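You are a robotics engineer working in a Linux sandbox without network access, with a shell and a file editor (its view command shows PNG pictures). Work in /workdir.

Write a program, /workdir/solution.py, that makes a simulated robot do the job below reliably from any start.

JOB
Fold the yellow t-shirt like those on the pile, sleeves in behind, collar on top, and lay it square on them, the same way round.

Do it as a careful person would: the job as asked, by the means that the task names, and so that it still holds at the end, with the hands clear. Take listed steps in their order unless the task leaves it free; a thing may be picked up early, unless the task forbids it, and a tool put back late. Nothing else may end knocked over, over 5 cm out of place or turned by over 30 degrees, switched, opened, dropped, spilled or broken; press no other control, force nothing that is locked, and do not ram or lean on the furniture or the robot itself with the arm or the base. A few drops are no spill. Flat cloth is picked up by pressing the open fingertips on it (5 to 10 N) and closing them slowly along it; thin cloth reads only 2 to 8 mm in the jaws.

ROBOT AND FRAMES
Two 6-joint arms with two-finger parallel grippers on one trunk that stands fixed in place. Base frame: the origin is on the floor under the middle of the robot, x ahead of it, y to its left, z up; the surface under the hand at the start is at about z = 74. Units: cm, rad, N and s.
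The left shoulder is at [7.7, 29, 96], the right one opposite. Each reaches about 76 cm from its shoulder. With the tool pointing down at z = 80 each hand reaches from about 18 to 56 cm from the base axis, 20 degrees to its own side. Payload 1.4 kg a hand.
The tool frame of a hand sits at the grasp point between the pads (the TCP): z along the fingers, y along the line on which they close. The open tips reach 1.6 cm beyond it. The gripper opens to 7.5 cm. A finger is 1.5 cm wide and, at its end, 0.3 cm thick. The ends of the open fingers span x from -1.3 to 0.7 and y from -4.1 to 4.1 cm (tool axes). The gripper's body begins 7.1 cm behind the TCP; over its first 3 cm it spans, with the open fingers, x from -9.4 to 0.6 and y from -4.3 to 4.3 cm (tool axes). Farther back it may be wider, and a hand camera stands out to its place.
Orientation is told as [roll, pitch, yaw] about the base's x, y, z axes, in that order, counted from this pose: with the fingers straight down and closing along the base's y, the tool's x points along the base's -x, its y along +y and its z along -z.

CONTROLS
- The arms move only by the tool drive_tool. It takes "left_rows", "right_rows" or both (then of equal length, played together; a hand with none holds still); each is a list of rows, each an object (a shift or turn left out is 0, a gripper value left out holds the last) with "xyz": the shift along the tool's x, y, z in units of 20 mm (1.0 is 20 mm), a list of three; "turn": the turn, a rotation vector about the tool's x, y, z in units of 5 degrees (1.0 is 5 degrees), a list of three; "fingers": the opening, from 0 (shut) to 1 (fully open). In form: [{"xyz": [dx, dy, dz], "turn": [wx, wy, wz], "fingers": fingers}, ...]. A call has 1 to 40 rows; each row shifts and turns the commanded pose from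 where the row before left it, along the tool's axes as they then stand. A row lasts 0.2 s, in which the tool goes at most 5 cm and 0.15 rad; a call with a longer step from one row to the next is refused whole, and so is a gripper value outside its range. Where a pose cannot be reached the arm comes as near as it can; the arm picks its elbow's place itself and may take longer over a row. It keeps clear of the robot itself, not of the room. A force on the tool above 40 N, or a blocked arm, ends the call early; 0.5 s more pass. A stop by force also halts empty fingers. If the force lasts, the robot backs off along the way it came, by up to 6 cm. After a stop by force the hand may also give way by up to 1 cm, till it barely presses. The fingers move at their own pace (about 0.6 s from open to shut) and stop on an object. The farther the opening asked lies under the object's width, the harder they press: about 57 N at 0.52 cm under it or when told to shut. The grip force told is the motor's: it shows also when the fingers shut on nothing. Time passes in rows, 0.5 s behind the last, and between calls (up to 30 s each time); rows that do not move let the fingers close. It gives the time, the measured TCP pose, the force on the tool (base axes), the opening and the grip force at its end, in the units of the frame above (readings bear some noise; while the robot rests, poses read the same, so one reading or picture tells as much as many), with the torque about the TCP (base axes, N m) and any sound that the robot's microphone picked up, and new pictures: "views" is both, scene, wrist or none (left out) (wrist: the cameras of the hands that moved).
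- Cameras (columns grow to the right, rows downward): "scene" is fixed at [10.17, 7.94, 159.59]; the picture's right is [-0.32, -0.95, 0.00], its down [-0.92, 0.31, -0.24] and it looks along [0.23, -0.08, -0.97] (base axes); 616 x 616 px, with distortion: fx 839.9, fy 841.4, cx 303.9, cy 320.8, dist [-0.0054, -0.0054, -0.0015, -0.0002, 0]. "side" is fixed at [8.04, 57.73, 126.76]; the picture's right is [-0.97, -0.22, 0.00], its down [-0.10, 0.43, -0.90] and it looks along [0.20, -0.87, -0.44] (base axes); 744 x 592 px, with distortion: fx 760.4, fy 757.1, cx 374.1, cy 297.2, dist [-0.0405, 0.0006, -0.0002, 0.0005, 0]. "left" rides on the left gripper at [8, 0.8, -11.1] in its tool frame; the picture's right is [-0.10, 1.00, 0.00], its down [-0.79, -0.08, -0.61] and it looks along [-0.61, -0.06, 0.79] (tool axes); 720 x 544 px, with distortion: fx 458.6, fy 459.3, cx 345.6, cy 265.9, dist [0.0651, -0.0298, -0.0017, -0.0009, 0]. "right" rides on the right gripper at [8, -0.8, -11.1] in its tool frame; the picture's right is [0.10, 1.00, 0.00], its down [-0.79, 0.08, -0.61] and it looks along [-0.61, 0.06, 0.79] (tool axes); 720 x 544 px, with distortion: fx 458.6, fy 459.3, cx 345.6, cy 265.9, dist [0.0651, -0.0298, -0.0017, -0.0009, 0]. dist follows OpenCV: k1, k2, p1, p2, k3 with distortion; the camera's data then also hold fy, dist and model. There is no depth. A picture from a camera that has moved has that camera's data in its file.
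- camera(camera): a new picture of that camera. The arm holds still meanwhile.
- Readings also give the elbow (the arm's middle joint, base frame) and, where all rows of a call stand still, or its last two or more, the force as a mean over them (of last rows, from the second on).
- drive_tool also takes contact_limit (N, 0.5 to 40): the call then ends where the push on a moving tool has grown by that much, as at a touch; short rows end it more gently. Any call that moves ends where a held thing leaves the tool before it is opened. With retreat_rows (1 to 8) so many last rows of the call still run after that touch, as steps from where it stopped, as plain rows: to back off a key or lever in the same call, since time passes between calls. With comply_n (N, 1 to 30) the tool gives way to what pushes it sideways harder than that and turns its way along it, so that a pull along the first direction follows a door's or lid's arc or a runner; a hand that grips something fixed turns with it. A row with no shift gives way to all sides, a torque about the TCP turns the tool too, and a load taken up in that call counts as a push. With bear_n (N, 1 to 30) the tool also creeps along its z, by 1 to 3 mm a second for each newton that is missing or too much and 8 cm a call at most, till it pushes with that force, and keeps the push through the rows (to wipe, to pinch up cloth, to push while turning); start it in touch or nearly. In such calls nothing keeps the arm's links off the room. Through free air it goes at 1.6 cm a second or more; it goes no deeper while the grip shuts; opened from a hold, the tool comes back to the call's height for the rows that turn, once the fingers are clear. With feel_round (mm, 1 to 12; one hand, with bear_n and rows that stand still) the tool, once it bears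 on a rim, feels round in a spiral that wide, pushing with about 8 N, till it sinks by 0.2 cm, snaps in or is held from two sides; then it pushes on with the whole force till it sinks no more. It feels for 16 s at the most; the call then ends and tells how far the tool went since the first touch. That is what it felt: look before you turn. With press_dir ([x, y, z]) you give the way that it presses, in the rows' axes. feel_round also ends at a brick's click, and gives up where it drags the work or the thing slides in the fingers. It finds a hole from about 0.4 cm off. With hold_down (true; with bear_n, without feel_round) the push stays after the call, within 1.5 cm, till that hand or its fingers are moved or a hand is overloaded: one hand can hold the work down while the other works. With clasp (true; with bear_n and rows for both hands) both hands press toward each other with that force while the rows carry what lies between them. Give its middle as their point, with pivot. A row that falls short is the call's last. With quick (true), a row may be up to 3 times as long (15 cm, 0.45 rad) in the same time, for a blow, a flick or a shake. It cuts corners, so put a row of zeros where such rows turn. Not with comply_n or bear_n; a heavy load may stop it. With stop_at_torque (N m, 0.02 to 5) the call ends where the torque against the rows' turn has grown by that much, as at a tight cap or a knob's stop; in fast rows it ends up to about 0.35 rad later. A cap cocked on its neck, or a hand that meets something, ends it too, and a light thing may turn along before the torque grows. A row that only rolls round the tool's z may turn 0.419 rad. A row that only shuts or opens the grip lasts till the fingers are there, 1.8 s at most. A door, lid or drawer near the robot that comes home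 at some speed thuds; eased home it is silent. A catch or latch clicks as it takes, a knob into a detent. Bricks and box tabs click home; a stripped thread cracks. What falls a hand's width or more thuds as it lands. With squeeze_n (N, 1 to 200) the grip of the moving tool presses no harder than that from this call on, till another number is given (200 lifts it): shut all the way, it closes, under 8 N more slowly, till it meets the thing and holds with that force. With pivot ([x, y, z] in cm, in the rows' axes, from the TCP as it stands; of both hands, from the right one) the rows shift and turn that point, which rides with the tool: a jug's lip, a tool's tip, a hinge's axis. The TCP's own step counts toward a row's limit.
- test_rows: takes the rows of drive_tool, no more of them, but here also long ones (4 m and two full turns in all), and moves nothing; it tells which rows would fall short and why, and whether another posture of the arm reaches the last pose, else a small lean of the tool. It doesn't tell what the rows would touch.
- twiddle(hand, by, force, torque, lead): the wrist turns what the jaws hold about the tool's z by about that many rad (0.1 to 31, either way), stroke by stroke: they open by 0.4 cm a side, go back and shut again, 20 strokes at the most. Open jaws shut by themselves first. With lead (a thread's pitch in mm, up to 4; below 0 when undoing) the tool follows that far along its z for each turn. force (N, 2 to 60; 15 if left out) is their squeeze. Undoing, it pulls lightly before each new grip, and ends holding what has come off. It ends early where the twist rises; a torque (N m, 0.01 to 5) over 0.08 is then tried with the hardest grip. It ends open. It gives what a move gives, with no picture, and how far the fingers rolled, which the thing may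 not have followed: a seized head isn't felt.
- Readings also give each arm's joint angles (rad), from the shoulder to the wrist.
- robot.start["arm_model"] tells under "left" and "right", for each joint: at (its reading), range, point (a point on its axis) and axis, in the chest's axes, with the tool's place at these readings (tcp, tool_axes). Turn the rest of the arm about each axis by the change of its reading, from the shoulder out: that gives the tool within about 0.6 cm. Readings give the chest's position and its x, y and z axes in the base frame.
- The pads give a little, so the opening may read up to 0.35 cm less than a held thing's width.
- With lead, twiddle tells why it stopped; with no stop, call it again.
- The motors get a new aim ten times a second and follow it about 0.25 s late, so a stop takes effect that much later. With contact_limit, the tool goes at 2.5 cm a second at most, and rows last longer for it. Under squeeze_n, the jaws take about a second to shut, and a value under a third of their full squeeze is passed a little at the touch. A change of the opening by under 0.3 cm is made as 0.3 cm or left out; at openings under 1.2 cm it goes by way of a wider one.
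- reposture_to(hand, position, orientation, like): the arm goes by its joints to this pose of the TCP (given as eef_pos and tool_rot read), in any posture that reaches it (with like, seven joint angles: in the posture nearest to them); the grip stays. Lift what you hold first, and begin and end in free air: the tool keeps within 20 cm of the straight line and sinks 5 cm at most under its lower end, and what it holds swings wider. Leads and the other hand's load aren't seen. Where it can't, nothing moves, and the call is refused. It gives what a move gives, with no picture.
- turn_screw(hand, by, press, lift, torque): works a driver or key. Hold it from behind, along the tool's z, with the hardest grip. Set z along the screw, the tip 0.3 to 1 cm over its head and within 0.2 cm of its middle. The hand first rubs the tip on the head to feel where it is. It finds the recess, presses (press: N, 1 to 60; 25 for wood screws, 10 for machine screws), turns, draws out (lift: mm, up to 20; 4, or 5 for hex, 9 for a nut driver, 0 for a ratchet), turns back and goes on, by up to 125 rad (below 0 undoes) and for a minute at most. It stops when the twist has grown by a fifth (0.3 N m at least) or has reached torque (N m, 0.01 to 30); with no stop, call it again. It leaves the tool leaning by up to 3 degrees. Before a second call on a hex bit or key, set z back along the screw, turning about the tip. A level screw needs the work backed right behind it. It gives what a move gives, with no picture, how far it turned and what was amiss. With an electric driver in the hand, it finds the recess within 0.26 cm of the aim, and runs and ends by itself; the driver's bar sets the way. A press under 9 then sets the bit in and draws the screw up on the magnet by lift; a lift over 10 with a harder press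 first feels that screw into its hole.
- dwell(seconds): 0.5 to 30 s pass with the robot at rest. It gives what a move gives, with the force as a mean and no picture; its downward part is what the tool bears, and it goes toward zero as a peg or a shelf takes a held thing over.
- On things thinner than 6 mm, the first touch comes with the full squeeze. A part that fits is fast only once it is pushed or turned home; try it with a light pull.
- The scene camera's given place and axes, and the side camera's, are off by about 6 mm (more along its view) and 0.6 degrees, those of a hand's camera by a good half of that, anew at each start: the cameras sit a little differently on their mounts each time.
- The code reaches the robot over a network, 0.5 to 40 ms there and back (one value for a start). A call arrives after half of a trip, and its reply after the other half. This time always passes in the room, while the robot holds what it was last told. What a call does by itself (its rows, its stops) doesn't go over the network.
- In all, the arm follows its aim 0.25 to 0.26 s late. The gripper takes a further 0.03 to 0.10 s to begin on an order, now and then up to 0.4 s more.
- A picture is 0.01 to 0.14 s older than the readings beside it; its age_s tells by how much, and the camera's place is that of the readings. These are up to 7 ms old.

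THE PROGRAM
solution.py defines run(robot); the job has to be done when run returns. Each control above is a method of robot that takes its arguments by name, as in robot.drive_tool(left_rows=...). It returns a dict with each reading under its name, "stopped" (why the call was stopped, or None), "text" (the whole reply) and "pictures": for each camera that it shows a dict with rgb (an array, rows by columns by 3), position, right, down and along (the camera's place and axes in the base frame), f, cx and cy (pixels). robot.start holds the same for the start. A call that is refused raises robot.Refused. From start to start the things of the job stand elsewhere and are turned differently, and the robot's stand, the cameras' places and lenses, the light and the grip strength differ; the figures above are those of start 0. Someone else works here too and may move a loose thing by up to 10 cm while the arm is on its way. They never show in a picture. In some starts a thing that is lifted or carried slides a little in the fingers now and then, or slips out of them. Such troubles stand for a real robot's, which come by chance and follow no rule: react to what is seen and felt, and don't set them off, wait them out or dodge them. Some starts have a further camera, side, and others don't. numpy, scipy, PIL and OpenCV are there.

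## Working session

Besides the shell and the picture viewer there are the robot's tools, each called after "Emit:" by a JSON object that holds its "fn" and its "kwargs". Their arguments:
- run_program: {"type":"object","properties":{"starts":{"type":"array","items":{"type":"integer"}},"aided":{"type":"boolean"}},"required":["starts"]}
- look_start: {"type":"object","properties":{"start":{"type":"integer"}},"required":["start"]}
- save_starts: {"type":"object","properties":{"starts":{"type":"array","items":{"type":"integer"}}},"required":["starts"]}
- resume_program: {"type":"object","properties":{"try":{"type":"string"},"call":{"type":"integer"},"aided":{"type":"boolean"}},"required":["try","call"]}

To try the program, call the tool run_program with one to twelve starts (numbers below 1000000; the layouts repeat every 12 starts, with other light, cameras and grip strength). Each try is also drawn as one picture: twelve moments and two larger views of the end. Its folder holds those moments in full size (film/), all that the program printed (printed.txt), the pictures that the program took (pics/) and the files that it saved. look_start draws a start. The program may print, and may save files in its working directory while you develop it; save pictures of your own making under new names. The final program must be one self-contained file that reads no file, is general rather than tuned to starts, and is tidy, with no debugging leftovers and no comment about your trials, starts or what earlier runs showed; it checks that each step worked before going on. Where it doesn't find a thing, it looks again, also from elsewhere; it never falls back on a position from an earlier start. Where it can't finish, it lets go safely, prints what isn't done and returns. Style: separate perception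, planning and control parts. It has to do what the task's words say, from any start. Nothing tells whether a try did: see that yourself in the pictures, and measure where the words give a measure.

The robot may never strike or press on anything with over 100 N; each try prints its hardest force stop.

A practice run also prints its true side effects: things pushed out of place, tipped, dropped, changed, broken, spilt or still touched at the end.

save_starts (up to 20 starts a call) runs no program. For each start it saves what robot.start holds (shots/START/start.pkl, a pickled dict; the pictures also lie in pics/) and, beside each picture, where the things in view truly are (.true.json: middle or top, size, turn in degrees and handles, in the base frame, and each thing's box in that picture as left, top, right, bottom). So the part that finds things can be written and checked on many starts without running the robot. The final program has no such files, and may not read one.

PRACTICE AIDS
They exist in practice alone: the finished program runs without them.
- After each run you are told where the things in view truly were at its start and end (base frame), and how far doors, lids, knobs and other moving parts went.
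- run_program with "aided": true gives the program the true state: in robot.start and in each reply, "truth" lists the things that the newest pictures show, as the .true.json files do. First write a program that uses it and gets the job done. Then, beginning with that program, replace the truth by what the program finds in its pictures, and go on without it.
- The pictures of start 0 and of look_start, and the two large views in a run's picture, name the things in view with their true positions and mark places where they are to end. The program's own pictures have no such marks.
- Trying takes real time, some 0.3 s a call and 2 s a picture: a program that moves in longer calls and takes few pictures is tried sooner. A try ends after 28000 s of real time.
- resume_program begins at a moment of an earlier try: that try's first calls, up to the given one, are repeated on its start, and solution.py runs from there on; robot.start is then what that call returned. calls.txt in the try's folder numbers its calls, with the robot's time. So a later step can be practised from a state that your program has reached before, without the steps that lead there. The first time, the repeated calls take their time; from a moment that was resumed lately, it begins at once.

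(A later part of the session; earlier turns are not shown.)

```bash
cd /workdir; wc -l src/* exp/* dev/*.py tools/*; cat src/a_geometry.py src/b_cameras.py
```

```text
   218 src/a_geometry.py
   169 src/b_cameras.py
   112 src/c1_scene.py
   172 src/d_motion.py
   125 src/f_control.py
   116 src/g_skills.py
    16 exp/calib.py
    46 exp/common.py
    17 exp/e1.py
    18 exp/e2.py
    48 dev/ba.py
    52 dev/ba2.py
    68 dev/ba3.py
    31 dev/cam.py
   136 dev/ctl.py
    46 dev/devtools.py
    43 dev/fake.py
    28 dev/fitcol.py
    25 dev/fitcol2.py
    38 dev/kin.py
   914 dev/lib.py
    36 dev/match.py
    26 dev/t.py
    11 tools/build.py
     4 tools/last.sh
    20 tools/sheet.py
    28 tools/tops.py
  2563 total
import math
from dataclasses import dataclass, field

import cv2
import numpy as np
from scipy import ndimage, optimize
from scipy.spatial import cKDTree
from scipy.spatial.distance import cdist
from scipy.spatial.transform import Rotation

cv2.setNumThreads(1)

# ======================================================================================
# Geometry (base frame, cm and rad)
# ======================================================================================

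HANDS = ("left", "right")
OTHER = {"left": "right", "right": "left"}
SIDE = {"left": 1.0, "right": -1.0}
UP = np.array([0.0, 0.0, 1.0])
FINGERS_DOWN = np.diag([-1.0, 1.0, -1.0])
TIP = 1.6          # the fingertips reach this far beyond the TCP
JAW = 7.5          # widest opening
TABLE_Z = 74.0
TRAVEL = 13.0      # at this height the fingertips pass over all that lies on the table


class Trouble(Exception):
    """A step did not work; the caller looks again and tries anew."""


def unit(v):
    v = np.asarray(v, float)
    return v / np.maximum(np.linalg.norm(v, axis=-1, keepdims=True), 1e-9)


def length(v):
    return np.linalg.norm(v, axis=-1)


def wrap(angle):
    return (angle + np.pi) % (2 * np.pi) - np.pi


def heading(v):
    v = np.asarray(v)
    return np.arctan2(v[..., 1], v[..., 0])


def direction(angle):
    return np.stack([np.cos(angle), np.sin(angle)], -1)


def left_of(v):
    v = np.asarray(v)
    return np.stack([-v[..., 1], v[..., 0]], -1)


def above(xy, height):
    """Points at a height over the table."""
    xy = np.asarray(xy, float)[..., :2]
    return np.concatenate([xy, np.broadcast_to(TABLE_Z + np.asarray(height), xy.shape[:-1])[..., None]], -1)


def rotation(vector):
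    vector = np.asarray(vector, float)
    return Rotation.from_rotvec(vector.reshape(-1, 3)).as_matrix().reshape(vector.shape + (3,))


def rotation_vector(matrix):
    return Rotation.from_matrix(matrix).as_rotvec()


def tool_axes(yaw, lean):
    """Fingers down, turned by yaw, then leaned so that they point toward the level vector lean."""
    yaw, lean = np.asarray(yaw, float), np.asarray(lean, float)
    tilt = np.stack([lean[..., 1], -lean[..., 0], np.zeros(lean.shape[:-1])], -1)
    return rotation(tilt) @ rotation(yaw[..., None] * UP) @ FINGERS_DOWN


def yaw_and_lean(axes):
    """The inverse of tool_axes."""
    fingers = axes[:, 2]
    lean = unit(fingers[:2]) * math.acos(np.clip(-fingers[2], -1, 1))
    upright = rotation([-lean[1], lean[0], 0.0]) @ axes
    return math.atan2(-upright[1, 0], -upright[0, 0]), lean


class ArmModel:
    """Closed-form kinematics of one arm, and its shape as a set of balls."""

    # link (0 forearm, 1 wrist, 2 tool), centre in that link's axes, radius
    BALLS = np.array([
        [0, 0.0, 0.0, 0.0, 5.1], [0, -4.0, 0.2, 8.1, 4.2], [0, 0.2, 0.8, 15.6, 3.5],
        [1, 1.7, 0.0, 0.0, 2.5], [1, -10.5, 0.0, 8.4, 2.5], [1, -5.0, 0.0, 7.5, 2.0], [1, 0.2, 0.9, 7.5, 1.5],
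        [2, -3.5, 0.0, -11.5, 3.5], [2, -1.5, 3.0, -8.6, 2.0], [2, -1.5, -3.0, -8.6, 2.0],
        [2, -8.5, 4.0, -7.8, 2.0], [2, -8.5, -3.5, -7.8, 2.0], [2, 8.2, 0.0, -13.0, 1.7], [2, 3.0, 0.0, -14.0, 1.5],
        [2, -3.0, 3.5, -3.8, 1.8], [2, -3.0, -3.5, -3.8, 1.8], [2, 0.0, 3.0, 0.0, 1.2], [2, 0.0, -3.0, 0.0, 1.2]])
    BODY = slice(0, 14)      # all but the fingers
    HAND = slice(3, None)

    def __init__(self, start, hand):
        model = start["arm_model"][hand]
        chest = np.array(start["chest position"])
        point, axis, at = np.array(model["point"]) + chest, np.array(model["axis"]), model["at"]
        forearm = point[4] - point[3]
        wrist = point[5] + axis[5] * ((point[6] - point[5]) @ axis[5])
        self.side = SIDE[hand]
        self.range = np.delete(np.array(model["range"]), 2, 0)
        self.base, self.shoulder_z = point[0, :2], point[1, 2]
        self.shoulder_out = length(point[1, :2] - point[0, :2])
        self.links = length(point[3] - point[1]), length(forearm), length(wrist - point[4])
        self.crank = at[1] + at[3] - math.atan2(length(forearm[:2]), forearm[2])
        self.wrist = np.array(model["tool_axes"]) @ (wrist - np.array(model["tcp"]) - chest)

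    def bearing(self, point):
        return heading(np.asarray(point)[..., :2] - self.base)

    def distance(self, point):
        return length(np.asarray(point)[..., :2] - self.base)

    def solve(self, tip, axes):
        """Joint angles, reach to spare (cm) and ball centres for fingertips at tip; takes stacks of poses."""
        upper, fore, neck = self.links
        fingers = axes[..., 2]
        tcp = tip - TIP * fingers
        wrist = tcp + axes @ self.wrist
        bearing = self.bearing(wrist)
        out = np.stack([np.cos(bearing), np.sin(bearing), 0 * bearing], -1)
        across = np.cross(UP, out)

        def frame(angle):
            sin, cos = np.sin(angle)[..., None], np.cos(angle)[..., None]
            return np.stack([cos * out - sin * UP, across, sin * out + cos * UP], -1)

        pitch = np.arctan2((fingers * out).sum(-1), fingers[..., 2]) % (2 * np.pi)
        radius = self.distance(wrist) - self.shoulder_out - neck * np.sin(pitch)
        rise = wrist[..., 2] - self.shoulder_z - neck * np.cos(pitch)
        span = np.hypot(radius, rise)
        bend = np.arccos(np.clip((span ** 2 - upper ** 2 - fore ** 2) / (2 * upper * fore), -1, 1))
        shoulder = np.arctan2(radius, rise) - np.arctan2(fore * np.sin(bend), upper + fore * np.cos(bend))
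        fore_axes, wrist_axes = frame(shoulder + bend), frame(pitch)
        hinge = wrist_axes[..., 0]
        roll = np.arctan2((axes[..., 0] * np.cross(fingers, hinge)).sum(-1), (axes[..., 0] * hinge).sum(-1))
        swing = np.arcsin(np.clip((fingers * across).sum(-1), -1, 1))
        joints = np.stack([-self.side * bearing, shoulder, bend + self.crank, pitch - shoulder - bend - self.crank,
                           np.pi / 2 + self.side * swing, -self.side * roll], -1)
        knuckle = wrist - neck * wrist_axes[..., 2]
        frames = (knuckle - fore * fore_axes[..., 2], fore_axes), (knuckle, wrist_axes), (tcp, axes)
        balls = [origin[..., None, :] + self.BALLS[self.BALLS[:, 0] == i, 1:4] @ np.swapaxes(link, -1, -2)
                 for i, (origin, link) in enumerate(frames)]
        return joints, upper + fore - span, np.concatenate(balls, -2)

    def joint_room(self, joints):
        return np.minimum(joints - self.range[:, 0], self.range[:, 1] - joints).min(-1)

    def twists(self, tip, axes):
        """For each joint, the tool's turn and the tip's shift as that joint turns by one rad."""
        wrist = tip - TIP * axes[:, 2] + axes @ self.wrist
        shoulder, elbow, pitch = np.cumsum(self.solve(tip, axes)[0][1:4]) - [0, self.crank, 0]
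        out = np.r_[direction(self.bearing(wrist)), 0.0]
        across = np.cross(UP, out)
        pivots = [np.r_[self.base, self.shoulder_z]]
        pivots.append(pivots[0] + self.shoulder_out * out)
        for link, slope in zip(self.links, (shoulder, elbow, pitch)):
            pivots.append(pivots[-1] + link * (math.sin(slope) * out + math.cos(slope) * UP))
        hinges = np.array([UP, across, across, across, math.cos(pitch) * out - math.sin(pitch) * UP, axes[:, 2]])
        return np.hstack([hinges, np.cross(hinges, tip - np.array(pivots + [wrist]))])


class Grid:
    """Square cells on the table; the first index runs along x, the second along y."""

    def __init__(self, low, high, step):
        self.low, self.step = np.asarray(low, float)[:2], step
        self.shape = tuple(np.round((np.asarray(high)[:2] - self.low) / step).astype(int))

    @classmethod
    def around(cls, centre, radius, step):
        return cls(np.asarray(centre)[:2] - radius, np.asarray(centre)[:2] + radius, step)

    def points(self):
        return self.place(np.moveaxis(np.indices(self.shape), 0, -1))

    def place(self, cells):
        return self.low + self.step * np.asarray(cells)

    def cells(self, points):
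        return (np.asarray(points)[..., :2] - self.low) / self.step

    def read(self, layer, points):
        cells = np.clip(np.round(self.cells(points)).astype(int), 0, np.array(self.shape) - 1)
        return layer[cells[..., 0], cells[..., 1]]

    def fill(self, polygon):
        corners = np.round(self.cells(polygon)[:, ::-1] * 16).astype(np.int32)
        return cv2.fillPoly(np.zeros(self.shape, np.uint8), [corners], 1, shift=4) > 0

    def outline(self, mask):
        """The outer edge of the mask's largest part, counter-clockwise."""
        contours = cv2.findContours(mask.astype(np.uint8), cv2.RETR_EXTERNAL, cv2.CHAIN_APPROX_NONE)[0]
        return self.place(max(contours, key=cv2.contourArea)[:, 0, ::-1])

    def depth(self, mask):
        """Distance from the mask's edge: positive inside, negative outside."""
        inside, outside = (cv2.distanceTransform(part.astype(np.uint8), cv2.DIST_L2, 5) for part in (mask, ~mask))
        return (np.clip(inside - 0.5, 0, 1e4) - np.clip(outside - 0.5, 0, 1e4)) * self.step

    def grow(self, mask, by):
        return self.depth(mask) > -by

    def area(self, mask):
        return mask.sum() * self.step ** 2


def largest_part(mask):
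    labels, count = ndimage.label(mask)
    return labels == 1 + np.bincount(labels.ravel())[1:].argmax() if count else mask


# ======================================================================================
# Perception: cameras and their calibration
# ======================================================================================

NOTHING, UNKNOWN, TABLE, YELLOW, RED, BLUE = range(6)


def colour_classes(rgb):
    """Sorts pixels by two log ratios: one that a colour cast leaves alone, one taken against the table's."""
    red, green, blue = cv2.split(np.log(cv2.GaussianBlur(rgb.astype(np.float32), (0, 0), 1.0) + 4))
    greenish, warmth = green - red + 0.8 * (green - blue), red - blue
    table = (greenish > 0.2) & (warmth < 0.35)
    warmth -= np.median(warmth[table]) if table.mean() > 0.02 else -0.1
    classes = np.full(greenish.shape, UNKNOWN, np.uint8)
    classes[greenish > 0.17] = TABLE
    classes[(greenish > 0.12) & (warmth > 0.55)] = YELLOW
    classes[greenish < -0.3] = RED
    classes[(greenish < 0.17) & (warmth < -0.2)] = BLUE
    return classes


class View:
    """A picture and its camera; hand_pose is the pose as read of the hand that bears the camera."""

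    def __init__(self, name, picture, hand_pose=None):
        self.name, self.hand_pose = name, hand_pose
        self.rgb = np.asarray(picture["rgb"])
        self.focus = np.array([picture["f"], picture.get("fy", picture["f"])])
        self.centre = np.array([picture["cx"], picture["cy"]])
        self.distortion = np.array(picture.get("dist", np.zeros(5)), float)
        self.given = np.array(picture["position"], float), np.array([picture[key] for key in ("right", "down", "along")])
        self.position, self.axes = self.given
        self.classes = colour_classes(self.rgb)

    def correct(self, twist):
        self.position, self.axes = self.given[0] + twist[3:], self.given[1] @ rotation(twist[:3]).T

    def project(self, points):
        local = (points - self.position) @ self.axes.T
        x, y = np.moveaxis(local[..., :2] / np.maximum(local[..., 2:], 1e-3), -1, 0)
        k1, k2, p1, p2, k3 = self.distortion
        r2 = np.minimum(x * x + y * y, 1.5)
        gain = 1 + r2 * (k1 + r2 * (k2 + r2 * k3))
        bent = np.stack([x * gain + 2 * p1 * x * y + p2 * (r2 + 2 * x * x),
                         y * gain + 2 * p2 * x * y + p1 * (r2 + 2 * y * y)], -1)
        return np.where((r2 < 1.5)[..., None], bent * self.focus + self.centre, -1e3)

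    def from_above(self, grid, height):
        """Colour classes and log brightness as they lie on a level plane at that height."""
        pixels = self.project(above(grid.points(), height)).astype(np.float32)
        shrink = grid.step * self.focus[0] * abs(self.axes[2, 2]) / (self.position[2] - TABLE_Z - height)
        shade = cv2.GaussianBlur(self.rgb.mean(-1, dtype=np.float32), (0, 0), max(0.6, 0.5 * shrink))
        return (cv2.remap(self.classes, pixels, None, cv2.INTER_NEAREST, borderValue=NOTHING),
                cv2.remap(np.log(shade + 10), pixels, None, cv2.INTER_LINEAR, borderMode=cv2.BORDER_REPLICATE))


def fine_pattern(shade, cells):
    """Creases, seams and weave, without the light's slow changes."""
    return np.tanh(8 * (shade - cv2.GaussianBlur(shade, (0, 0), cells)))


class Calibration:
    """Finds the joints' offsets and the cameras' true places from features that several views share."""

    HAND_SPREAD = np.array([0.02, 0.02, 0.02, 0.06, 0.03, 0.05] + [0.006] * 3 + [0.22] * 3)
    FIXED_SPREAD = np.array([0.007] * 3 + [0.4] * 3)
    PLAY = np.array([0.004, 0.004, 0.004, 0.012, 0.012, 0.015])     # of each joint, anew in each view

    def __init__(self, arms):
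        self.arms = arms
        self.errors = {"left": np.zeros(12), "right": np.zeros(12), "scene": np.zeros(6)}

    def error_at(self, hand, tip, axes):
        twist = self.errors[hand][:6] @ self.arms[hand].twists(tip, axes)
        return twist[3:], rotation(twist[:3])

    def true_pose(self, hand, tip, axes):
        """The pose that a hand has where it reads so."""
        shift, turn = self.error_at(hand, tip, axes)
        return tip + shift, turn @ axes

    def read_pose(self, hand, tip, axes):
        """What a hand reads where it has that pose."""
        read = tip, axes
        for _ in range(3):
            shift, turn = self.error_at(hand, *read)
            read = tip - shift, turn.T @ axes
        return read

    def effects(self, view):
        """The camera's turn and shift for each error."""
        if view.hand_pose is None:
            return np.eye(6)
        tip, axes = view.hand_pose
        joints = self.arms[view.name].twists(tip, axes)
        joints[:, 3:] += np.cross(joints[:, :3], view.given[0] - tip)
        return np.vstack([joints, np.kron(np.eye(2), axes.T)])

    def apply(self, view):
        view.correct(self.errors[view.name] @ self.effects(view))
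        return view

    @staticmethod
    def features(view, centre):
        grid, height = Grid.around(centre, 16, 0.07), 2.0
        classes, shade = view.from_above(grid, height)
        picture = (127 + 127 * fine_pattern(shade, 12)).astype(np.uint8)
        usable = grid.grow(classes == YELLOW, 0.4) & ~grid.grow(grid.grow(classes <= UNKNOWN, -0.2), 0.5)
        found, looks = cv2.SIFT_create(700, contrastThreshold=0.02).detectAndCompute(picture, usable.astype(np.uint8))
        if len(found) < 20:
            return None
        rays = unit(above(grid.place([point.pt[::-1] for point in found]), height) - view.position)
        return rays @ view.axes.T, looks, np.radians([point.angle for point in found])

    @staticmethod
    def shared(first, second):
        """Rays (in each camera's axes) to the features that two views have in common."""
        pairs = cv2.BFMatcher().knnMatch(first[1], second[1], k=2)
        pairs = np.array([(best.queryIdx, best.trainIdx) for best, other in pairs
                          if best.distance < 0.8 * other.distance], int).reshape(-1, 2)
        pairs = pairs[np.abs(wrap(first[2][pairs[:, 0]] - second[2][pairs[:, 1]])) < 0.5]
        if len(pairs) < 12:
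            return None
        rays = first[0][pairs[:, 0]], second[0][pairs[:, 1]]
        fits = cv2.findEssentialMat(*(ray[:, :2] / ray[:, 2:] for ray in rays), np.eye(3), cv2.RANSAC, 0.999, 0.0025)[1]
        if fits is None or fits.sum() < 12:
            return None
        keep = np.flatnonzero(fits)
        keep = keep[::math.ceil(len(keep) / 40)]
        return rays[0][keep], rays[1][keep]

    def fit(self, views, centre):
        """Adjusts to views of the shirt lying about centre; returns the names of the views that took part."""
        features = [self.features(view, centre) for view in views]
        links = [(i, j, self.shared(features[i], features[j])) for i in range(len(views)) for j in range(i)
                 if features[i] and features[j]]
        links = [link for link in links if link[2]]
        if not links:
            return []
        owners = [np.concatenate([np.full(len(link[2][0]), link[k]) for link in links]) for k in (0, 1)]
        rays = [np.concatenate([link[2][k] @ views[link[k]].given[1] for link in links]) for k in (0, 1)]
        first = {"left": 0, "right": 12, "scene": 24}
        spread = np.r_[self.HAND_SPREAD, self.HAND_SPREAD, self.FIXED_SPREAD, np.tile(self.PLAY, len(views))]
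        effects = np.zeros((len(views), len(spread), 6))
        for i, view in enumerate(views):
            own = self.effects(view)
            effects[i, first[view.name]:first[view.name] + len(own)] = own
            if view.hand_pose is not None:
                effects[i, 30 + 6 * i:36 + 6 * i] = own[:6]
        places = np.array([view.given[0] for view in views])

        def misfit(scaled, width):
            twists = (scaled * spread) @ effects
            turns, moved = rotation(twists[:, :3]), places + twists[:, 3:]
            a, b = (np.einsum("nij,nj->ni", turns[owners[k]], rays[k]) for k in (0, 1))
            base = moved[owners[1]] - moved[owners[0]]
            normals = np.cross(base, a), np.cross(base, b)
            miss = 500 * (normals[0] * b).sum(-1) / np.hypot(length(normals[0]), length(normals[1]))
            return np.r_[np.sign(miss) * width * np.sqrt(np.log1p((miss / width) ** 2)), scaled]

        scaled = np.zeros(len(spread))
        for width in (20.0, 3.0, 0.8):
            scaled = optimize.least_squares(misfit, scaled, args=(width,), max_nfev=8).x
        self.errors = {name: (scaled * spread)[first[name]:first[name] + len(self.errors[name])] for name in first}
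        for view, twist in zip(views, (scaled * spread) @ effects):
            view.correct(twist)
        return [views[i].name for i in np.unique(owners)]
```

```bash
cd /workdir; cat src/c1_scene.py src/d_motion.py
```

```text
# ======================================================================================
# Perception: the table and what lies on it
# ======================================================================================

class Room:
    """Where the table is bare, and how high the arms have to keep over each place."""

    GRID = Grid((-10, -90), (110, 90), 1.0)
    THINGS, WALL = 9.0, 70.0

    def __init__(self):
        self.seen = np.zeros((2,) + self.GRID.shape, bool)      # as bare table, as shirt
        self.pile = None
        self.margin = self.heights = None

    def add(self, view):
        classes = view.from_above(self.GRID, 0.0)[0]
        steep = unit(view.position - above(self.GRID.points(), 0.0))[..., 2] > 0.4
        self.seen |= [ndimage.binary_opening(classes == kind) & steep for kind in (TABLE, YELLOW)]

    def hull(self, points):
        return self.GRID.fill(cv2.convexHull(points.astype(np.float32))[:, 0])

    def update(self):
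        points = self.GRID.points()
        free = largest_part(self.seen.any(0))
        table = self.hull(points[free & self.seen[0]])
        free = ndimage.binary_closing(free, iterations=2) & table
        home = length(np.abs(points) - [6, 30]) < 32
        things = self.GRID.grow(table, -2.0) & ~free
        heights = np.where(self.hull(points[table | home]), self.THINGS * things, self.WALL)
        if self.pile is not None:
            heights[self.GRID.fill(self.pile.corners(3.0))] = self.pile.height
            free &= ~self.GRID.fill(self.pile.corners(1.0))
        self.heights = TABLE_Z + ndimage.maximum_filter(heights, 5)
        self.margin = self.GRID.depth(free)

    def height(self, points):
        return self.GRID.read(self.heights, points)

    def clearance(self, points):
        """How far inside the bare table points lie."""
        return self.GRID.read(self.margin, points)


class TopView:
    """The shirt as seen from straight above, pieced together from views."""

    def __init__(self, grid, height):
        self.grid, self.height = grid, height
        self.classes = np.zeros(grid.shape, np.uint8)
        self.pattern = np.zeros(grid.shape, np.float32)
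        self.colours = np.zeros(grid.shape + (3,), np.uint8)  # DEV

    def add(self, view):
        """Fills in what is not yet known."""
        classes, shade = view.from_above(self.grid, self.height)
        hidden = self.grid.grow(self.grid.grow(classes <= UNKNOWN, -0.45), 0.9)
        cloth = (classes == YELLOW).astype(np.float32)
        cells = 0.8 / self.grid.step
        level = cv2.GaussianBlur(shade * cloth, (0, 0), cells) / (cv2.GaussianBlur(cloth, (0, 0), cells) + 1e-4)
        new = ~self.known & ~hidden
        self.classes[new] = classes[new]
        self.pattern[new] = (np.tanh(8 * (shade - level)) * cloth)[new]
        self.colours[new] = cv2.remap(view.rgb, view.project(above(self.grid.points(), self.height)).astype(np.float32), None, cv2.INTER_LINEAR)[new]  # DEV
        return self

    @property
    def known(self):
        return self.classes != NOTHING

    def cloth(self):
        """The shirt with its print."""
        yellow = largest_part(ndimage.binary_opening(self.classes == YELLOW, iterations=2))
        return ndimage.binary_fill_holes(self.grid.grow(self.grid.grow(yellow, 0.3), -0.3) | yellow)

    def blind_spot(self):
        """A place where the shirt runs on out of sight, if there is one."""
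        blind = largest_part(self.grid.grow(self.cloth(), 0.8) & ~self.cloth() & ~self.known)
        if self.grid.area(blind) < 1.0:
            return None
        points = self.grid.points()[blind]
        return points[length(points - points.mean(0)).argmin()]

    def marks(self):
        """Layers by which views are matched: the cloth's edge and the pattern on it."""
        cloth, known = (self.classes == YELLOW).astype(np.float32), self.known.astype(np.float32)
        cells = 0.8 / self.grid.step
        edge = cloth - cv2.GaussianBlur(cloth, (0, 0), cells) / (cv2.GaussianBlur(known, (0, 0), cells) + 1e-4)
        return np.dstack([edge * known, 0.3 * self.pattern])

    def offset(self, view, centre, radius, reach):
        """The shift that lays the view on this one about centre, and how well they then agree (0 to 1)."""
        step = self.grid.step
        rim, half = int(reach / step), int(radius / step)
        first = np.round(self.grid.cells(centre)).astype(int) - half
        other = TopView(Grid(self.grid.place(first), self.grid.place(first + 2 * half), step), self.height).add(view)
        pad = half + rim
        window = tuple(slice(low + pad - rim, low + pad + 2 * half + rim) for low in first)
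        layers = np.pad(np.dstack([self.marks(), self.known]), ((pad, pad), (pad, pad), (0, 0)))[window]
        marks, known, other_marks = layers[..., :2], layers[..., 2], other.marks()

        def slide(wide, narrow):
            return cv2.matchTemplate(np.ascontiguousarray(wide, np.float32), narrow.astype(np.float32), cv2.TM_CCORR)

        energy = slide((marks ** 2).sum(-1), other.known) + slide(known, (other_marks ** 2).sum(-1))
        agreement = 2 * slide(marks, other_marks) / (energy + 0.3 / step ** 2)
        shifts = (np.moveaxis(np.indices(agreement.shape), 0, -1) - rim) * step
        best = np.unravel_index((agreement - 0.1 * (length(shifts) / reach) ** 2).argmax(), agreement.shape)
        return shifts[best], float(agreement[best])


# ======================================================================================
# Planning: arm motions
# ======================================================================================

@dataclass
class Goal:
    """Where the fingertips are to go. The tool's axes are given, or left to the planner."""
    tip: np.ndarray
    axes: np.ndarray = None
    yaw: float = None        # wished for, where axes is not given
    fingers: float = None


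@dataclass
class Pinch:
    """Where the cloth is to be taken, and the heading of the line on which the fingers close."""
    place: np.ndarray
    closing: float = None
    opening: float = 3.5
    height: float = 0.0


class MotionPlanner:
    """Chooses the tool's orientation along given fingertip paths, clear of joint stops, robot and room."""

    PLINTH = np.array([16.6, 44.0, 88.0])     # front, side and top of the beam that bears the arms
    NODE_SPACING = 6.0
    POSTURES = np.radians(np.array([(yaw, out, across) for yaw in range(-105, 106, 15)
                                    for out in range(-20, 101, 8) for across in (-28, -14, 0, 14, 28)], float))

    PINCHES = np.radians(np.array([(yaw, lean) for yaw in range(-110, 111, 10) for lean in range(-42, 49, 6)], float))
    CAMERA = np.array([8.0, 0.0, -12.7])      # from the fingertips, in tool axes
    SIGHT = np.array([-0.37, 0.0, 0.93])      # through the middle of the picture's free half
    APART = 3.5

    def __init__(self, arms, room):
        self.arms, self.room = arms, room
        steps = (self.POSTURES[:, None] - self.POSTURES[None]).astype(np.float32)
        self.change = (steps ** 2).sum(-1)

    def violation(self, hand, tip, axes, other_balls=None):
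        """How far (about cm) poses go beyond what is safe; 0 where they are fine."""
        arm, radius = self.arms[hand], ArmModel.BALLS[:, 4]
        joints, spare, balls = arm.solve(tip, axes)
        beyond = np.abs(balls) - self.PLINTH
        beyond[..., 0] = balls[..., 0] - self.PLINTH[0]
        plinth = length(np.maximum(beyond, 0)) + np.minimum(beyond.max(-1), 0) - radius
        hand_balls = balls[..., ArmModel.HAND, :]
        column = np.hypot(arm.distance(hand_balls), np.maximum(hand_balls[..., 2] - 108, 0)) - radius[ArmModel.HAND]
        pole = length(hand_balls[..., :2]) - radius[ArmModel.HAND]
        body = balls[..., ArmModel.BODY, :]
        ground = self.room.height(body)
        gaps = [20 * (arm.joint_room(joints) - 0.11), spare - 0.8, plinth.min(-1) - 2.5, column.min(-1) - 10.0,
                pole.min(-1) - 8.0, (body[..., 2] - radius[ArmModel.BODY] - ground).min(-1) - 2.0]
        if other_balls is not None:
            apart = length(balls[..., :, None, :] - other_balls[..., None, :, :]) - radius - radius[:, None]
            gaps.append(apart.min((-1, -2)) - self.APART)
        return sum(np.maximum(-gap, 0) for gap in gaps)

    def balls(self, hand, tip, axes):
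        return self.arms[hand].solve(np.asarray(tip, float), axes)[2]

    def posture_of(self, hand, tip, axes):
        bearing = self.arms[hand].bearing(tip)
        yaw, lean = yaw_and_lean(axes)
        return np.array([wrap(yaw - bearing), lean @ direction(bearing), lean @ left_of(direction(bearing))])

    def axes_of(self, hand, tip, postures):
        bearing = self.arms[hand].bearing(tip)
        out = direction(bearing)
        return tool_axes(bearing + postures[..., 0], postures[..., 1:2] * out + postures[..., 2:3] * left_of(out))

    def viewpoint(self, hand, target, distance, posture, other_pose):
        """A safe pose, near that posture, from which the hand's camera sees target beside the fingers."""
        axes = self.axes_of(hand, target, self.POSTURES)
        stretch = np.array([0.8, 1.0, 1.25, 1.55])[:, None]
        tips = target - axes @ self.CAMERA - distance * stretch[..., None] * (axes @ self.SIGHT)
        axes = np.broadcast_to(axes, tips.shape + (3,))
        cost = ((self.POSTURES - posture) ** 2 @ [0.4, 1, 1] + 2 * (stretch - 1) ** 2
                + 5 * np.maximum(TABLE_Z + TRAVEL - tips[..., 2], 0)
                + 5 * self.violation(hand, tips, axes, self.balls(OTHER[hand], *other_pose)))
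        best = np.unravel_index(cost.argmin(), cost.shape)
        return Goal(tips[best], axes[best], fingers=1.0)

    def pinch_options(self, hand, tip, closing):
        """Axes with both fingertips level, their cost and their balls, the best first."""
        yaw, lean = self.PINCHES.T
        yaw = yaw + self.arms[hand].bearing(tip)
        axes = tool_axes(yaw, lean[:, None] * direction(yaw))
        cost = self.PINCHES ** 2 @ [0.08, 1.0] + 5 * self.violation(hand, tip, axes)
        if closing is not None:
            cost += 1.5 * np.cos(yaw - closing) ** 2
        order = cost.argsort()
        return axes[order], cost[order], self.balls(hand, tip, axes[order])

    def pinch_axes(self, pinches):
        """Tool axes for pinches (hand: Pinch) that are made together, and the cost of that choice."""
        options = {hand: self.pinch_options(hand, above(pinch.place, pinch.height), pinch.closing)
                   for hand, pinch in pinches.items()}
        if len(options) == 1:
            (hand, (axes, cost, _)), = options.items()
            return {hand: axes[0]}, cost[0]
        (left, left_cost, left_balls), (right, right_cost, right_balls) = (
            [part[:90] for part in options[hand]] for hand in HANDS)
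        radius = ArmModel.BALLS[:, 4]
        apart = cdist(left_balls.reshape(-1, 3), right_balls.reshape(-1, 3)).reshape(len(left), len(radius), -1, len(radius))
        apart = (apart - radius - radius[:, None, None]).min((1, 3))
        cost = left_cost[:, None] + right_cost + 5 * np.maximum(self.APART + 0.5 - apart, 0)
        i, j = np.unravel_index(cost.argmin(), cost.shape)
        return {"left": left[i], "right": right[j]}, cost[i, j]

    def orient(self, hand, nodes, other_balls):
        """Axes for each node, by dynamic programming over a grid of postures."""
        options, back, total = [], [], np.zeros(1)
        for i, node in enumerate(nodes):
            if node.axes is None:
                postures = self.POSTURES
                axes = self.axes_of(hand, node.tip, postures)
                cost = postures ** 2 @ [0.05, 0.25, 0.5]
                if node.yaw is not None:
                    cost += 0.8 * wrap(postures[:, 0] + self.arms[hand].bearing(node.tip) - node.yaw) ** 2
                alone = self.violation(hand, node.tip, axes)
                cost += 5 * alone
                if other_balls is not None:
                    near = alone < alone.min() + 1.0
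                    cost[near] += 5 * (self.violation(hand, node.tip, axes[near], other_balls[i]) - alone[near])
                    cost[~near] += 50
            else:
                postures, axes, cost = self.posture_of(hand, node.tip, node.axes)[None], node.axes[None], 0.0
            if options:
                before = options[-1][0]
                change = self.change if len(before) == len(postures) > 1 else \
                    ((postures[:, None] - before[None]) ** 2).sum(-1)
                through = 4 * change + total.astype(np.float32)
                back.append(through.argmin(1))
                total = through.min(1) + cost
            options.append((postures, axes))
        picks = [int(total.argmin())]
        for step in reversed(back):
            picks.append(step[picks[-1]])
        return np.array([axes[pick] for (_, axes), pick in zip(options, reversed(picks))])

    def plan(self, poses, goals):
        """Paths from poses (hand: tip, axes) through goals (hand: list of Goal), both hands in step.

        Returns tips and axes by hand, the node at which each goal is met, and the worst violation."""
        nodes = {hand: [Goal(*poses[hand])] for hand in goals}
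        ends = []
        for leg in zip(*goals.values()):
            count = max(length(goal.tip - nodes[hand][-1].tip) for hand, goal in zip(goals, leg)) / self.NODE_SPACING
            count = max(1, math.ceil(count))
            for hand, goal in zip(goals, leg):
                last = nodes[hand][-1]
                steady = last.axes is not None and goal.axes is not None and np.abs(last.axes - goal.axes).max() < 0.1
                nodes[hand] += [Goal(last.tip + (goal.tip - last.tip) * i / count, goal.axes if steady else None,
                                     goal.yaw) for i in range(1, count)] + [goal]
            ends.append(len(nodes[hand]) - 1)
        count = ends[-1] + 1
        tips = {hand: np.array([node.tip for node in nodes[hand]], float) for hand in goals}
        balls = {hand: np.repeat(self.balls(hand, *poses[hand])[None], count, 0) for hand in HANDS if hand not in goals}
        axes = {}

        def worst(hand):
            return self.violation(hand, tips[hand], axes[hand], balls[OTHER[hand]])[1:].max()

        for hand in list(goals) * len(goals):
            if hand not in axes or worst(hand) > 0:
                axes[hand] = self.orient(hand, nodes[hand], balls.get(OTHER[hand]))
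                balls[hand] = self.balls(hand, tips[hand], axes[hand])
        return tips, axes, ends, max(worst(hand) for hand in goals)
```

```bash
cd /workdir; cat src/f_control.py src/g_skills.py
```

```text
# ======================================================================================
# Control: the arms
# ======================================================================================

class Arms:
    """Drives the two arms by fingertip poses and keeps track of what they were last told."""

    MAX_ROWS = 40
    MAX_TURN = 0.135

    def __init__(self, robot, planner, calibration):
        self.robot, self.planner, self.calibration = robot, planner, calibration
        self.reading = dict(robot.start)
        self.sent = {hand: self.read_pose(hand) for hand in HANDS}      # in the robot's own figures
        self.told = {}                                                  # the same, corrected
        self.recalibrate()

    def recalibrate(self, hands=HANDS):
        self.told.update({hand: self.calibration.true_pose(hand, *self.sent[hand]) for hand in hands})

    def read_pose(self, hand):
        """Fingertip position and tool axes as read."""
        axes = Rotation.from_euler("xyz", self.reading[hand + "_tool_rot"]).as_matrix() @ FINGERS_DOWN
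        return np.array(self.reading[hand + "_eef_pos"]) + TIP * axes[:, 2], axes

    def pose(self, hand):
        return self.calibration.true_pose(hand, *self.read_pose(hand))

    def tip(self, hand):
        return self.pose(hand)[0]

    def opening(self, hand):
        return self.reading[hand + "_gripper_width"]

    def force(self, hand):
        return np.array(self.reading[hand + "_wrist_force"])

    def rows(self, hand, track):
        """Rows that follow a track, and the pose that they end in as the robot counts."""
        tip, axes = self.sent[hand]
        rows = []
        for *pose, fingers in track:
            next_tip, next_axes = self.calibration.read_pose(hand, *pose)
            shift = axes.T @ ((next_tip - TIP * next_axes[:, 2]) - (tip - TIP * axes[:, 2]))
            rows.append({"xyz": (shift / 2).round(4).tolist(),
                         "turn": (rotation_vector(axes.T @ next_axes) / math.radians(5)).round(4).tolist()})
            if fingers is not None:
                rows[-1]["fingers"] = float(fingers)
            tip, axes = next_tip, next_axes
        return rows, (tip, axes)

    def play(self, tracks, **options):
        """Plays tracks (hand: a tip, axes and fingers for each row). Returns whether a touch ended them."""
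        count = len(next(iter(tracks.values())))
        for first in range(0, count, self.MAX_ROWS):
            rows = {hand: self.rows(hand, track[first:first + self.MAX_ROWS]) for hand, track in tracks.items()}
            reply = self.robot.drive_tool(**{hand + "_rows": rows[hand][0] for hand in rows}, **options)
            self.reading.update(reply)
            stopped = reply["stopped"] or next((text for key, text in reply.items() if "out of reach" in key), "")
            touched = "contact_limit" in options and "as much as was asked" in stopped
            for hand, (_, end) in rows.items():
                if touched:
                    (tip, axes), way = self.sent[hand], unit(end[0] - self.sent[hand][0])
                    self.sent[hand] = tip + way * (way @ (self.read_pose(hand)[0] - tip)), axes
                else:
                    self.sent[hand] = self.read_pose(hand) if stopped else self.without_drift(hand, *end)
                    if "bear_n" in options:
                        self.sent[hand][0][2] = self.read_pose(hand)[0][2]
            self.recalibrate(rows)
            trace(self, reply, rows)  # DEV
            if touched:
                return True
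            if stopped:
                raise Trouble("a move ended early: " + str(stopped))
        return False

    def without_drift(self, hand, sent_tip, sent_axes):
        """In free air the tool rests near its command; what lies beyond that is an error in our books."""
        if length(self.force(hand)) > 6.0:
            return sent_tip, sent_axes
        tip, axes = self.read_pose(hand)
        shift, turn = tip - sent_tip, rotation_vector(axes @ sent_axes.T)
        return (sent_tip + unit(shift) * max(0.0, length(shift) - 0.7),
                rotation(unit(turn) * max(0.0, length(turn) - 0.035)) @ sent_axes)

    def move(self, goals, speed=4.0, tolerance=2.0, **options):
        """Moves through goals (hand: Goal or list of them) at so many cm a row."""
        goals = {hand: list(way) if isinstance(way, (list, tuple)) else [way] for hand, way in goals.items()}
        tips, axes, ends, violation = self.planner.plan(self.told, goals)
        if violation > 0: log("  violation", round(violation, 2))  # DEV
        if violation > tolerance:
            raise Trouble("no safe way for the arms")
        turns = {hand: rotation_vector(np.swapaxes(axes[hand][:-1], 1, 2) @ axes[hand][1:]) for hand in goals}
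        spans = np.max([np.maximum(length(np.diff(tips[hand], axis=0)) / speed, length(turns[hand]) / self.MAX_TURN)
                        for hand in goals], 0)
        clock = np.r_[0, np.cumsum(spans + 1e-6)]
        tracks = {hand: [] for hand in goals}
        for leg, (first, last) in enumerate(zip([0] + ends, ends)):
            moments = np.linspace(clock[first], clock[last], math.ceil(clock[last] - clock[first]) + 1)[1:]
            for place in np.interp(moments, clock, np.arange(len(clock))):
                node = min(int(place), last - 1)
                part = place - node
                for hand in goals:
                    tracks[hand].append((tips[hand][node] * (1 - part) + tips[hand][node + 1] * part,
                                         axes[hand][node] @ rotation(turns[hand][node] * part),
                                         goals[hand][leg].fingers))
        return self.play(tracks, **options)

    def shift(self, shifts, speed=2.0, fingers=None, **options):
        """Moves hands straight by shifts (hand: vector) without turning them."""
        count = max(1, math.ceil(max(length(np.asarray(shift, float)) for shift in shifts.values()) / speed))
        return self.play({hand: [(self.told[hand][0] + np.asarray(shift) * i / count, self.told[hand][1],
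                                  fingers and fingers[hand])
                                 for i in range(1, count + 1)] for hand, shift in shifts.items()}, **options)

    def settle(self, hands):
        self.shift({hand: np.zeros(3) for hand in hands})

    def view(self, camera):
        reply = self.robot.camera(camera=camera)
        self.reading["truth"] = reply.get("truth", [])  # DEV
        return self.calibration.apply(View(camera, reply["pictures"][camera],
                                           self.read_pose(camera) if camera in HANDS else None))


# ======================================================================================
# Control: looking
# ======================================================================================

class Eyes:
    """Moves the cameras to where they can see, and hands their views to perception."""

    AREA = Grid((8, -62), (92, 76), 0.15)
    STEEP = (0.0, -0.3, 0.0)
    CALIBRATION_POSTURES = ((-1.4, 0.0, 0.3, 42), (-0.7, 0.5, -0.3, 28), (0.0, -0.2, 0.0, 42),
                            (0.7, 0.5, 0.3, 28), (1.4, 0.0, -0.3, 42))

    def __init__(self, arms, room):
        self.arms, self.room, self.planner = arms, room, arms.planner

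    def rise(self, hand):
        tip = self.arms.told[hand][0]
        return Goal(np.r_[tip[:2], max(tip[2], TABLE_Z + TRAVEL)], fingers=1.0)

    def park(self, hands=HANDS):
        """Takes hands aside, out of the scene camera's and each other's way."""
        goals = {hand: Goal(np.array([28.0, 44 * SIDE[hand], TABLE_Z + 26]), yaw=-0.6 * SIDE[hand]) for hand in hands}
        goals = {hand: [self.rise(hand), goal] for hand, goal in goals.items()
                 if length(goal.tip - self.arms.told[hand][0]) > 2}
        if goals:
            self.arms.move(goals)

    def look(self, hand, target, distance=40.0, posture=STEEP):
        self.park([OTHER[hand]])
        goal = self.planner.viewpoint(hand, target, distance, posture, self.arms.told[OTHER[hand]])
        self.arms.move({hand: [self.rise(hand), goal]})
        self.arms.settle([hand])
        return self.arms.view(hand)

    def nearer_hand(self, point):
        return min(HANDS, key=lambda hand: self.planner.arms[hand].distance(point))

    def survey(self, height=0.6):
        """The whole shirt from above."""
        self.park()
        top = TopView(self.AREA, height).add(self.arms.view("scene"))
        for _ in range(4):
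            spot = top.blind_spot()
            if spot is None:
                break
            view = self.look(self.nearer_hand(spot), above(spot, 0))
            shift, agreement = top.offset(view, spot, 14, 3.0)
            log("  fill", spot, shift, round(agreement, 2))  # DEV
            if agreement > 0.2:
                view.position = view.position + np.r_[shift, 0]
            top.add(view)
        dump(self.arms, top)  # DEV
        return top

    def calibrate(self, centre):
        """Views the shirt from many sides, to learn the cameras' and the joints' errors and the table's extent."""
        self.park()
        views = [self.arms.view("scene")]
        for hand in HANDS:
            for *posture, distance in self.CALIBRATION_POSTURES:
                try:
                    views.append(self.look(hand, above(centre, 2), distance, posture))
                except Trouble:
                    log("  skipped a view")  # DEV
                    continue
        used = self.arms.calibration.fit(views, centre)
        log("  used", used, {k: np.r_[np.degrees(e[:-3]), e[-3:]] for k, e in self.arms.calibration.errors.items()})  # DEV
        self.arms.recalibrate()
        return views


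# ======================================================================================
# Control: handling cloth
# ======================================================================================

class Hands:
    """Takes, carries and lays cloth."""

    HOVER = 4.5

    def __init__(self, arms, eyes):
        self.arms, self.eyes, self.planner = arms, eyes, arms.planner

    def aim(self, top, pinches):
        """Brings the hands over their pinches, and corrects the places by close views."""
        axes, cost = self.planner.pinch_axes(pinches)
        log("  pinch", {h: (p.place, np.degrees(yaw_and_lean(axes[h])[0]).round(), np.degrees(yaw_and_lean(axes[h])[1])) for h, p in pinches.items()}, round(cost, 2))  # DEV
        self.eyes.park([hand for hand in HANDS if hand not in pinches])
        self.arms.move({hand: [self.eyes.rise(hand), Goal(above(pinch.place, max(TRAVEL, pinch.height + 6)), fingers=1.0),
                               Goal(above(pinch.place, pinch.height + self.HOVER), axes[hand])]
                        for hand, pinch in pinches.items()})
        self.arms.settle(pinches)
        shifts = {}
        for hand, pinch in pinches.items():
            shift, agreement = top.offset(self.arms.view(hand), pinch.place, 9, 2.5)
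            log("  close", hand, shift, round(agreement, 2))  # DEV
            if agreement < 0.15:
                shift = np.zeros(2)
            shifts[hand] = np.r_[pinch.place - shift - self.arms.tip(hand)[:2], -2.0]
        return shifts

    def pinch(self, top, pinches, press=6.0, steps=5):
        shifts = self.aim(top, pinches)
        self.arms.shift(shifts, speed=0.8, fingers={hand: pinch.opening / JAW for hand, pinch in pinches.items()})
        for hand, pinch in pinches.items():
            tip, axes = self.arms.told[hand]
            wait = [None] * math.ceil(4 + (tip[2] - TABLE_Z) / 0.32)
            shut = [pinch.opening / JAW * (1 - i / steps) for i in range(1, steps + 1)]
            self.arms.play({hand: [(tip, axes, fingers) for fingers in wait + shut]},
                           bear_n=press, press_dir=(axes.T @ -UP).tolist())

    def release(self, hands, opening=2.5):
        self.arms.shift({hand: np.zeros(3) for hand in hands}, fingers=dict.fromkeys(hands, opening / JAW))
        self.arms.shift({hand: 5 * UP for hand in hands}, speed=1.5)
```

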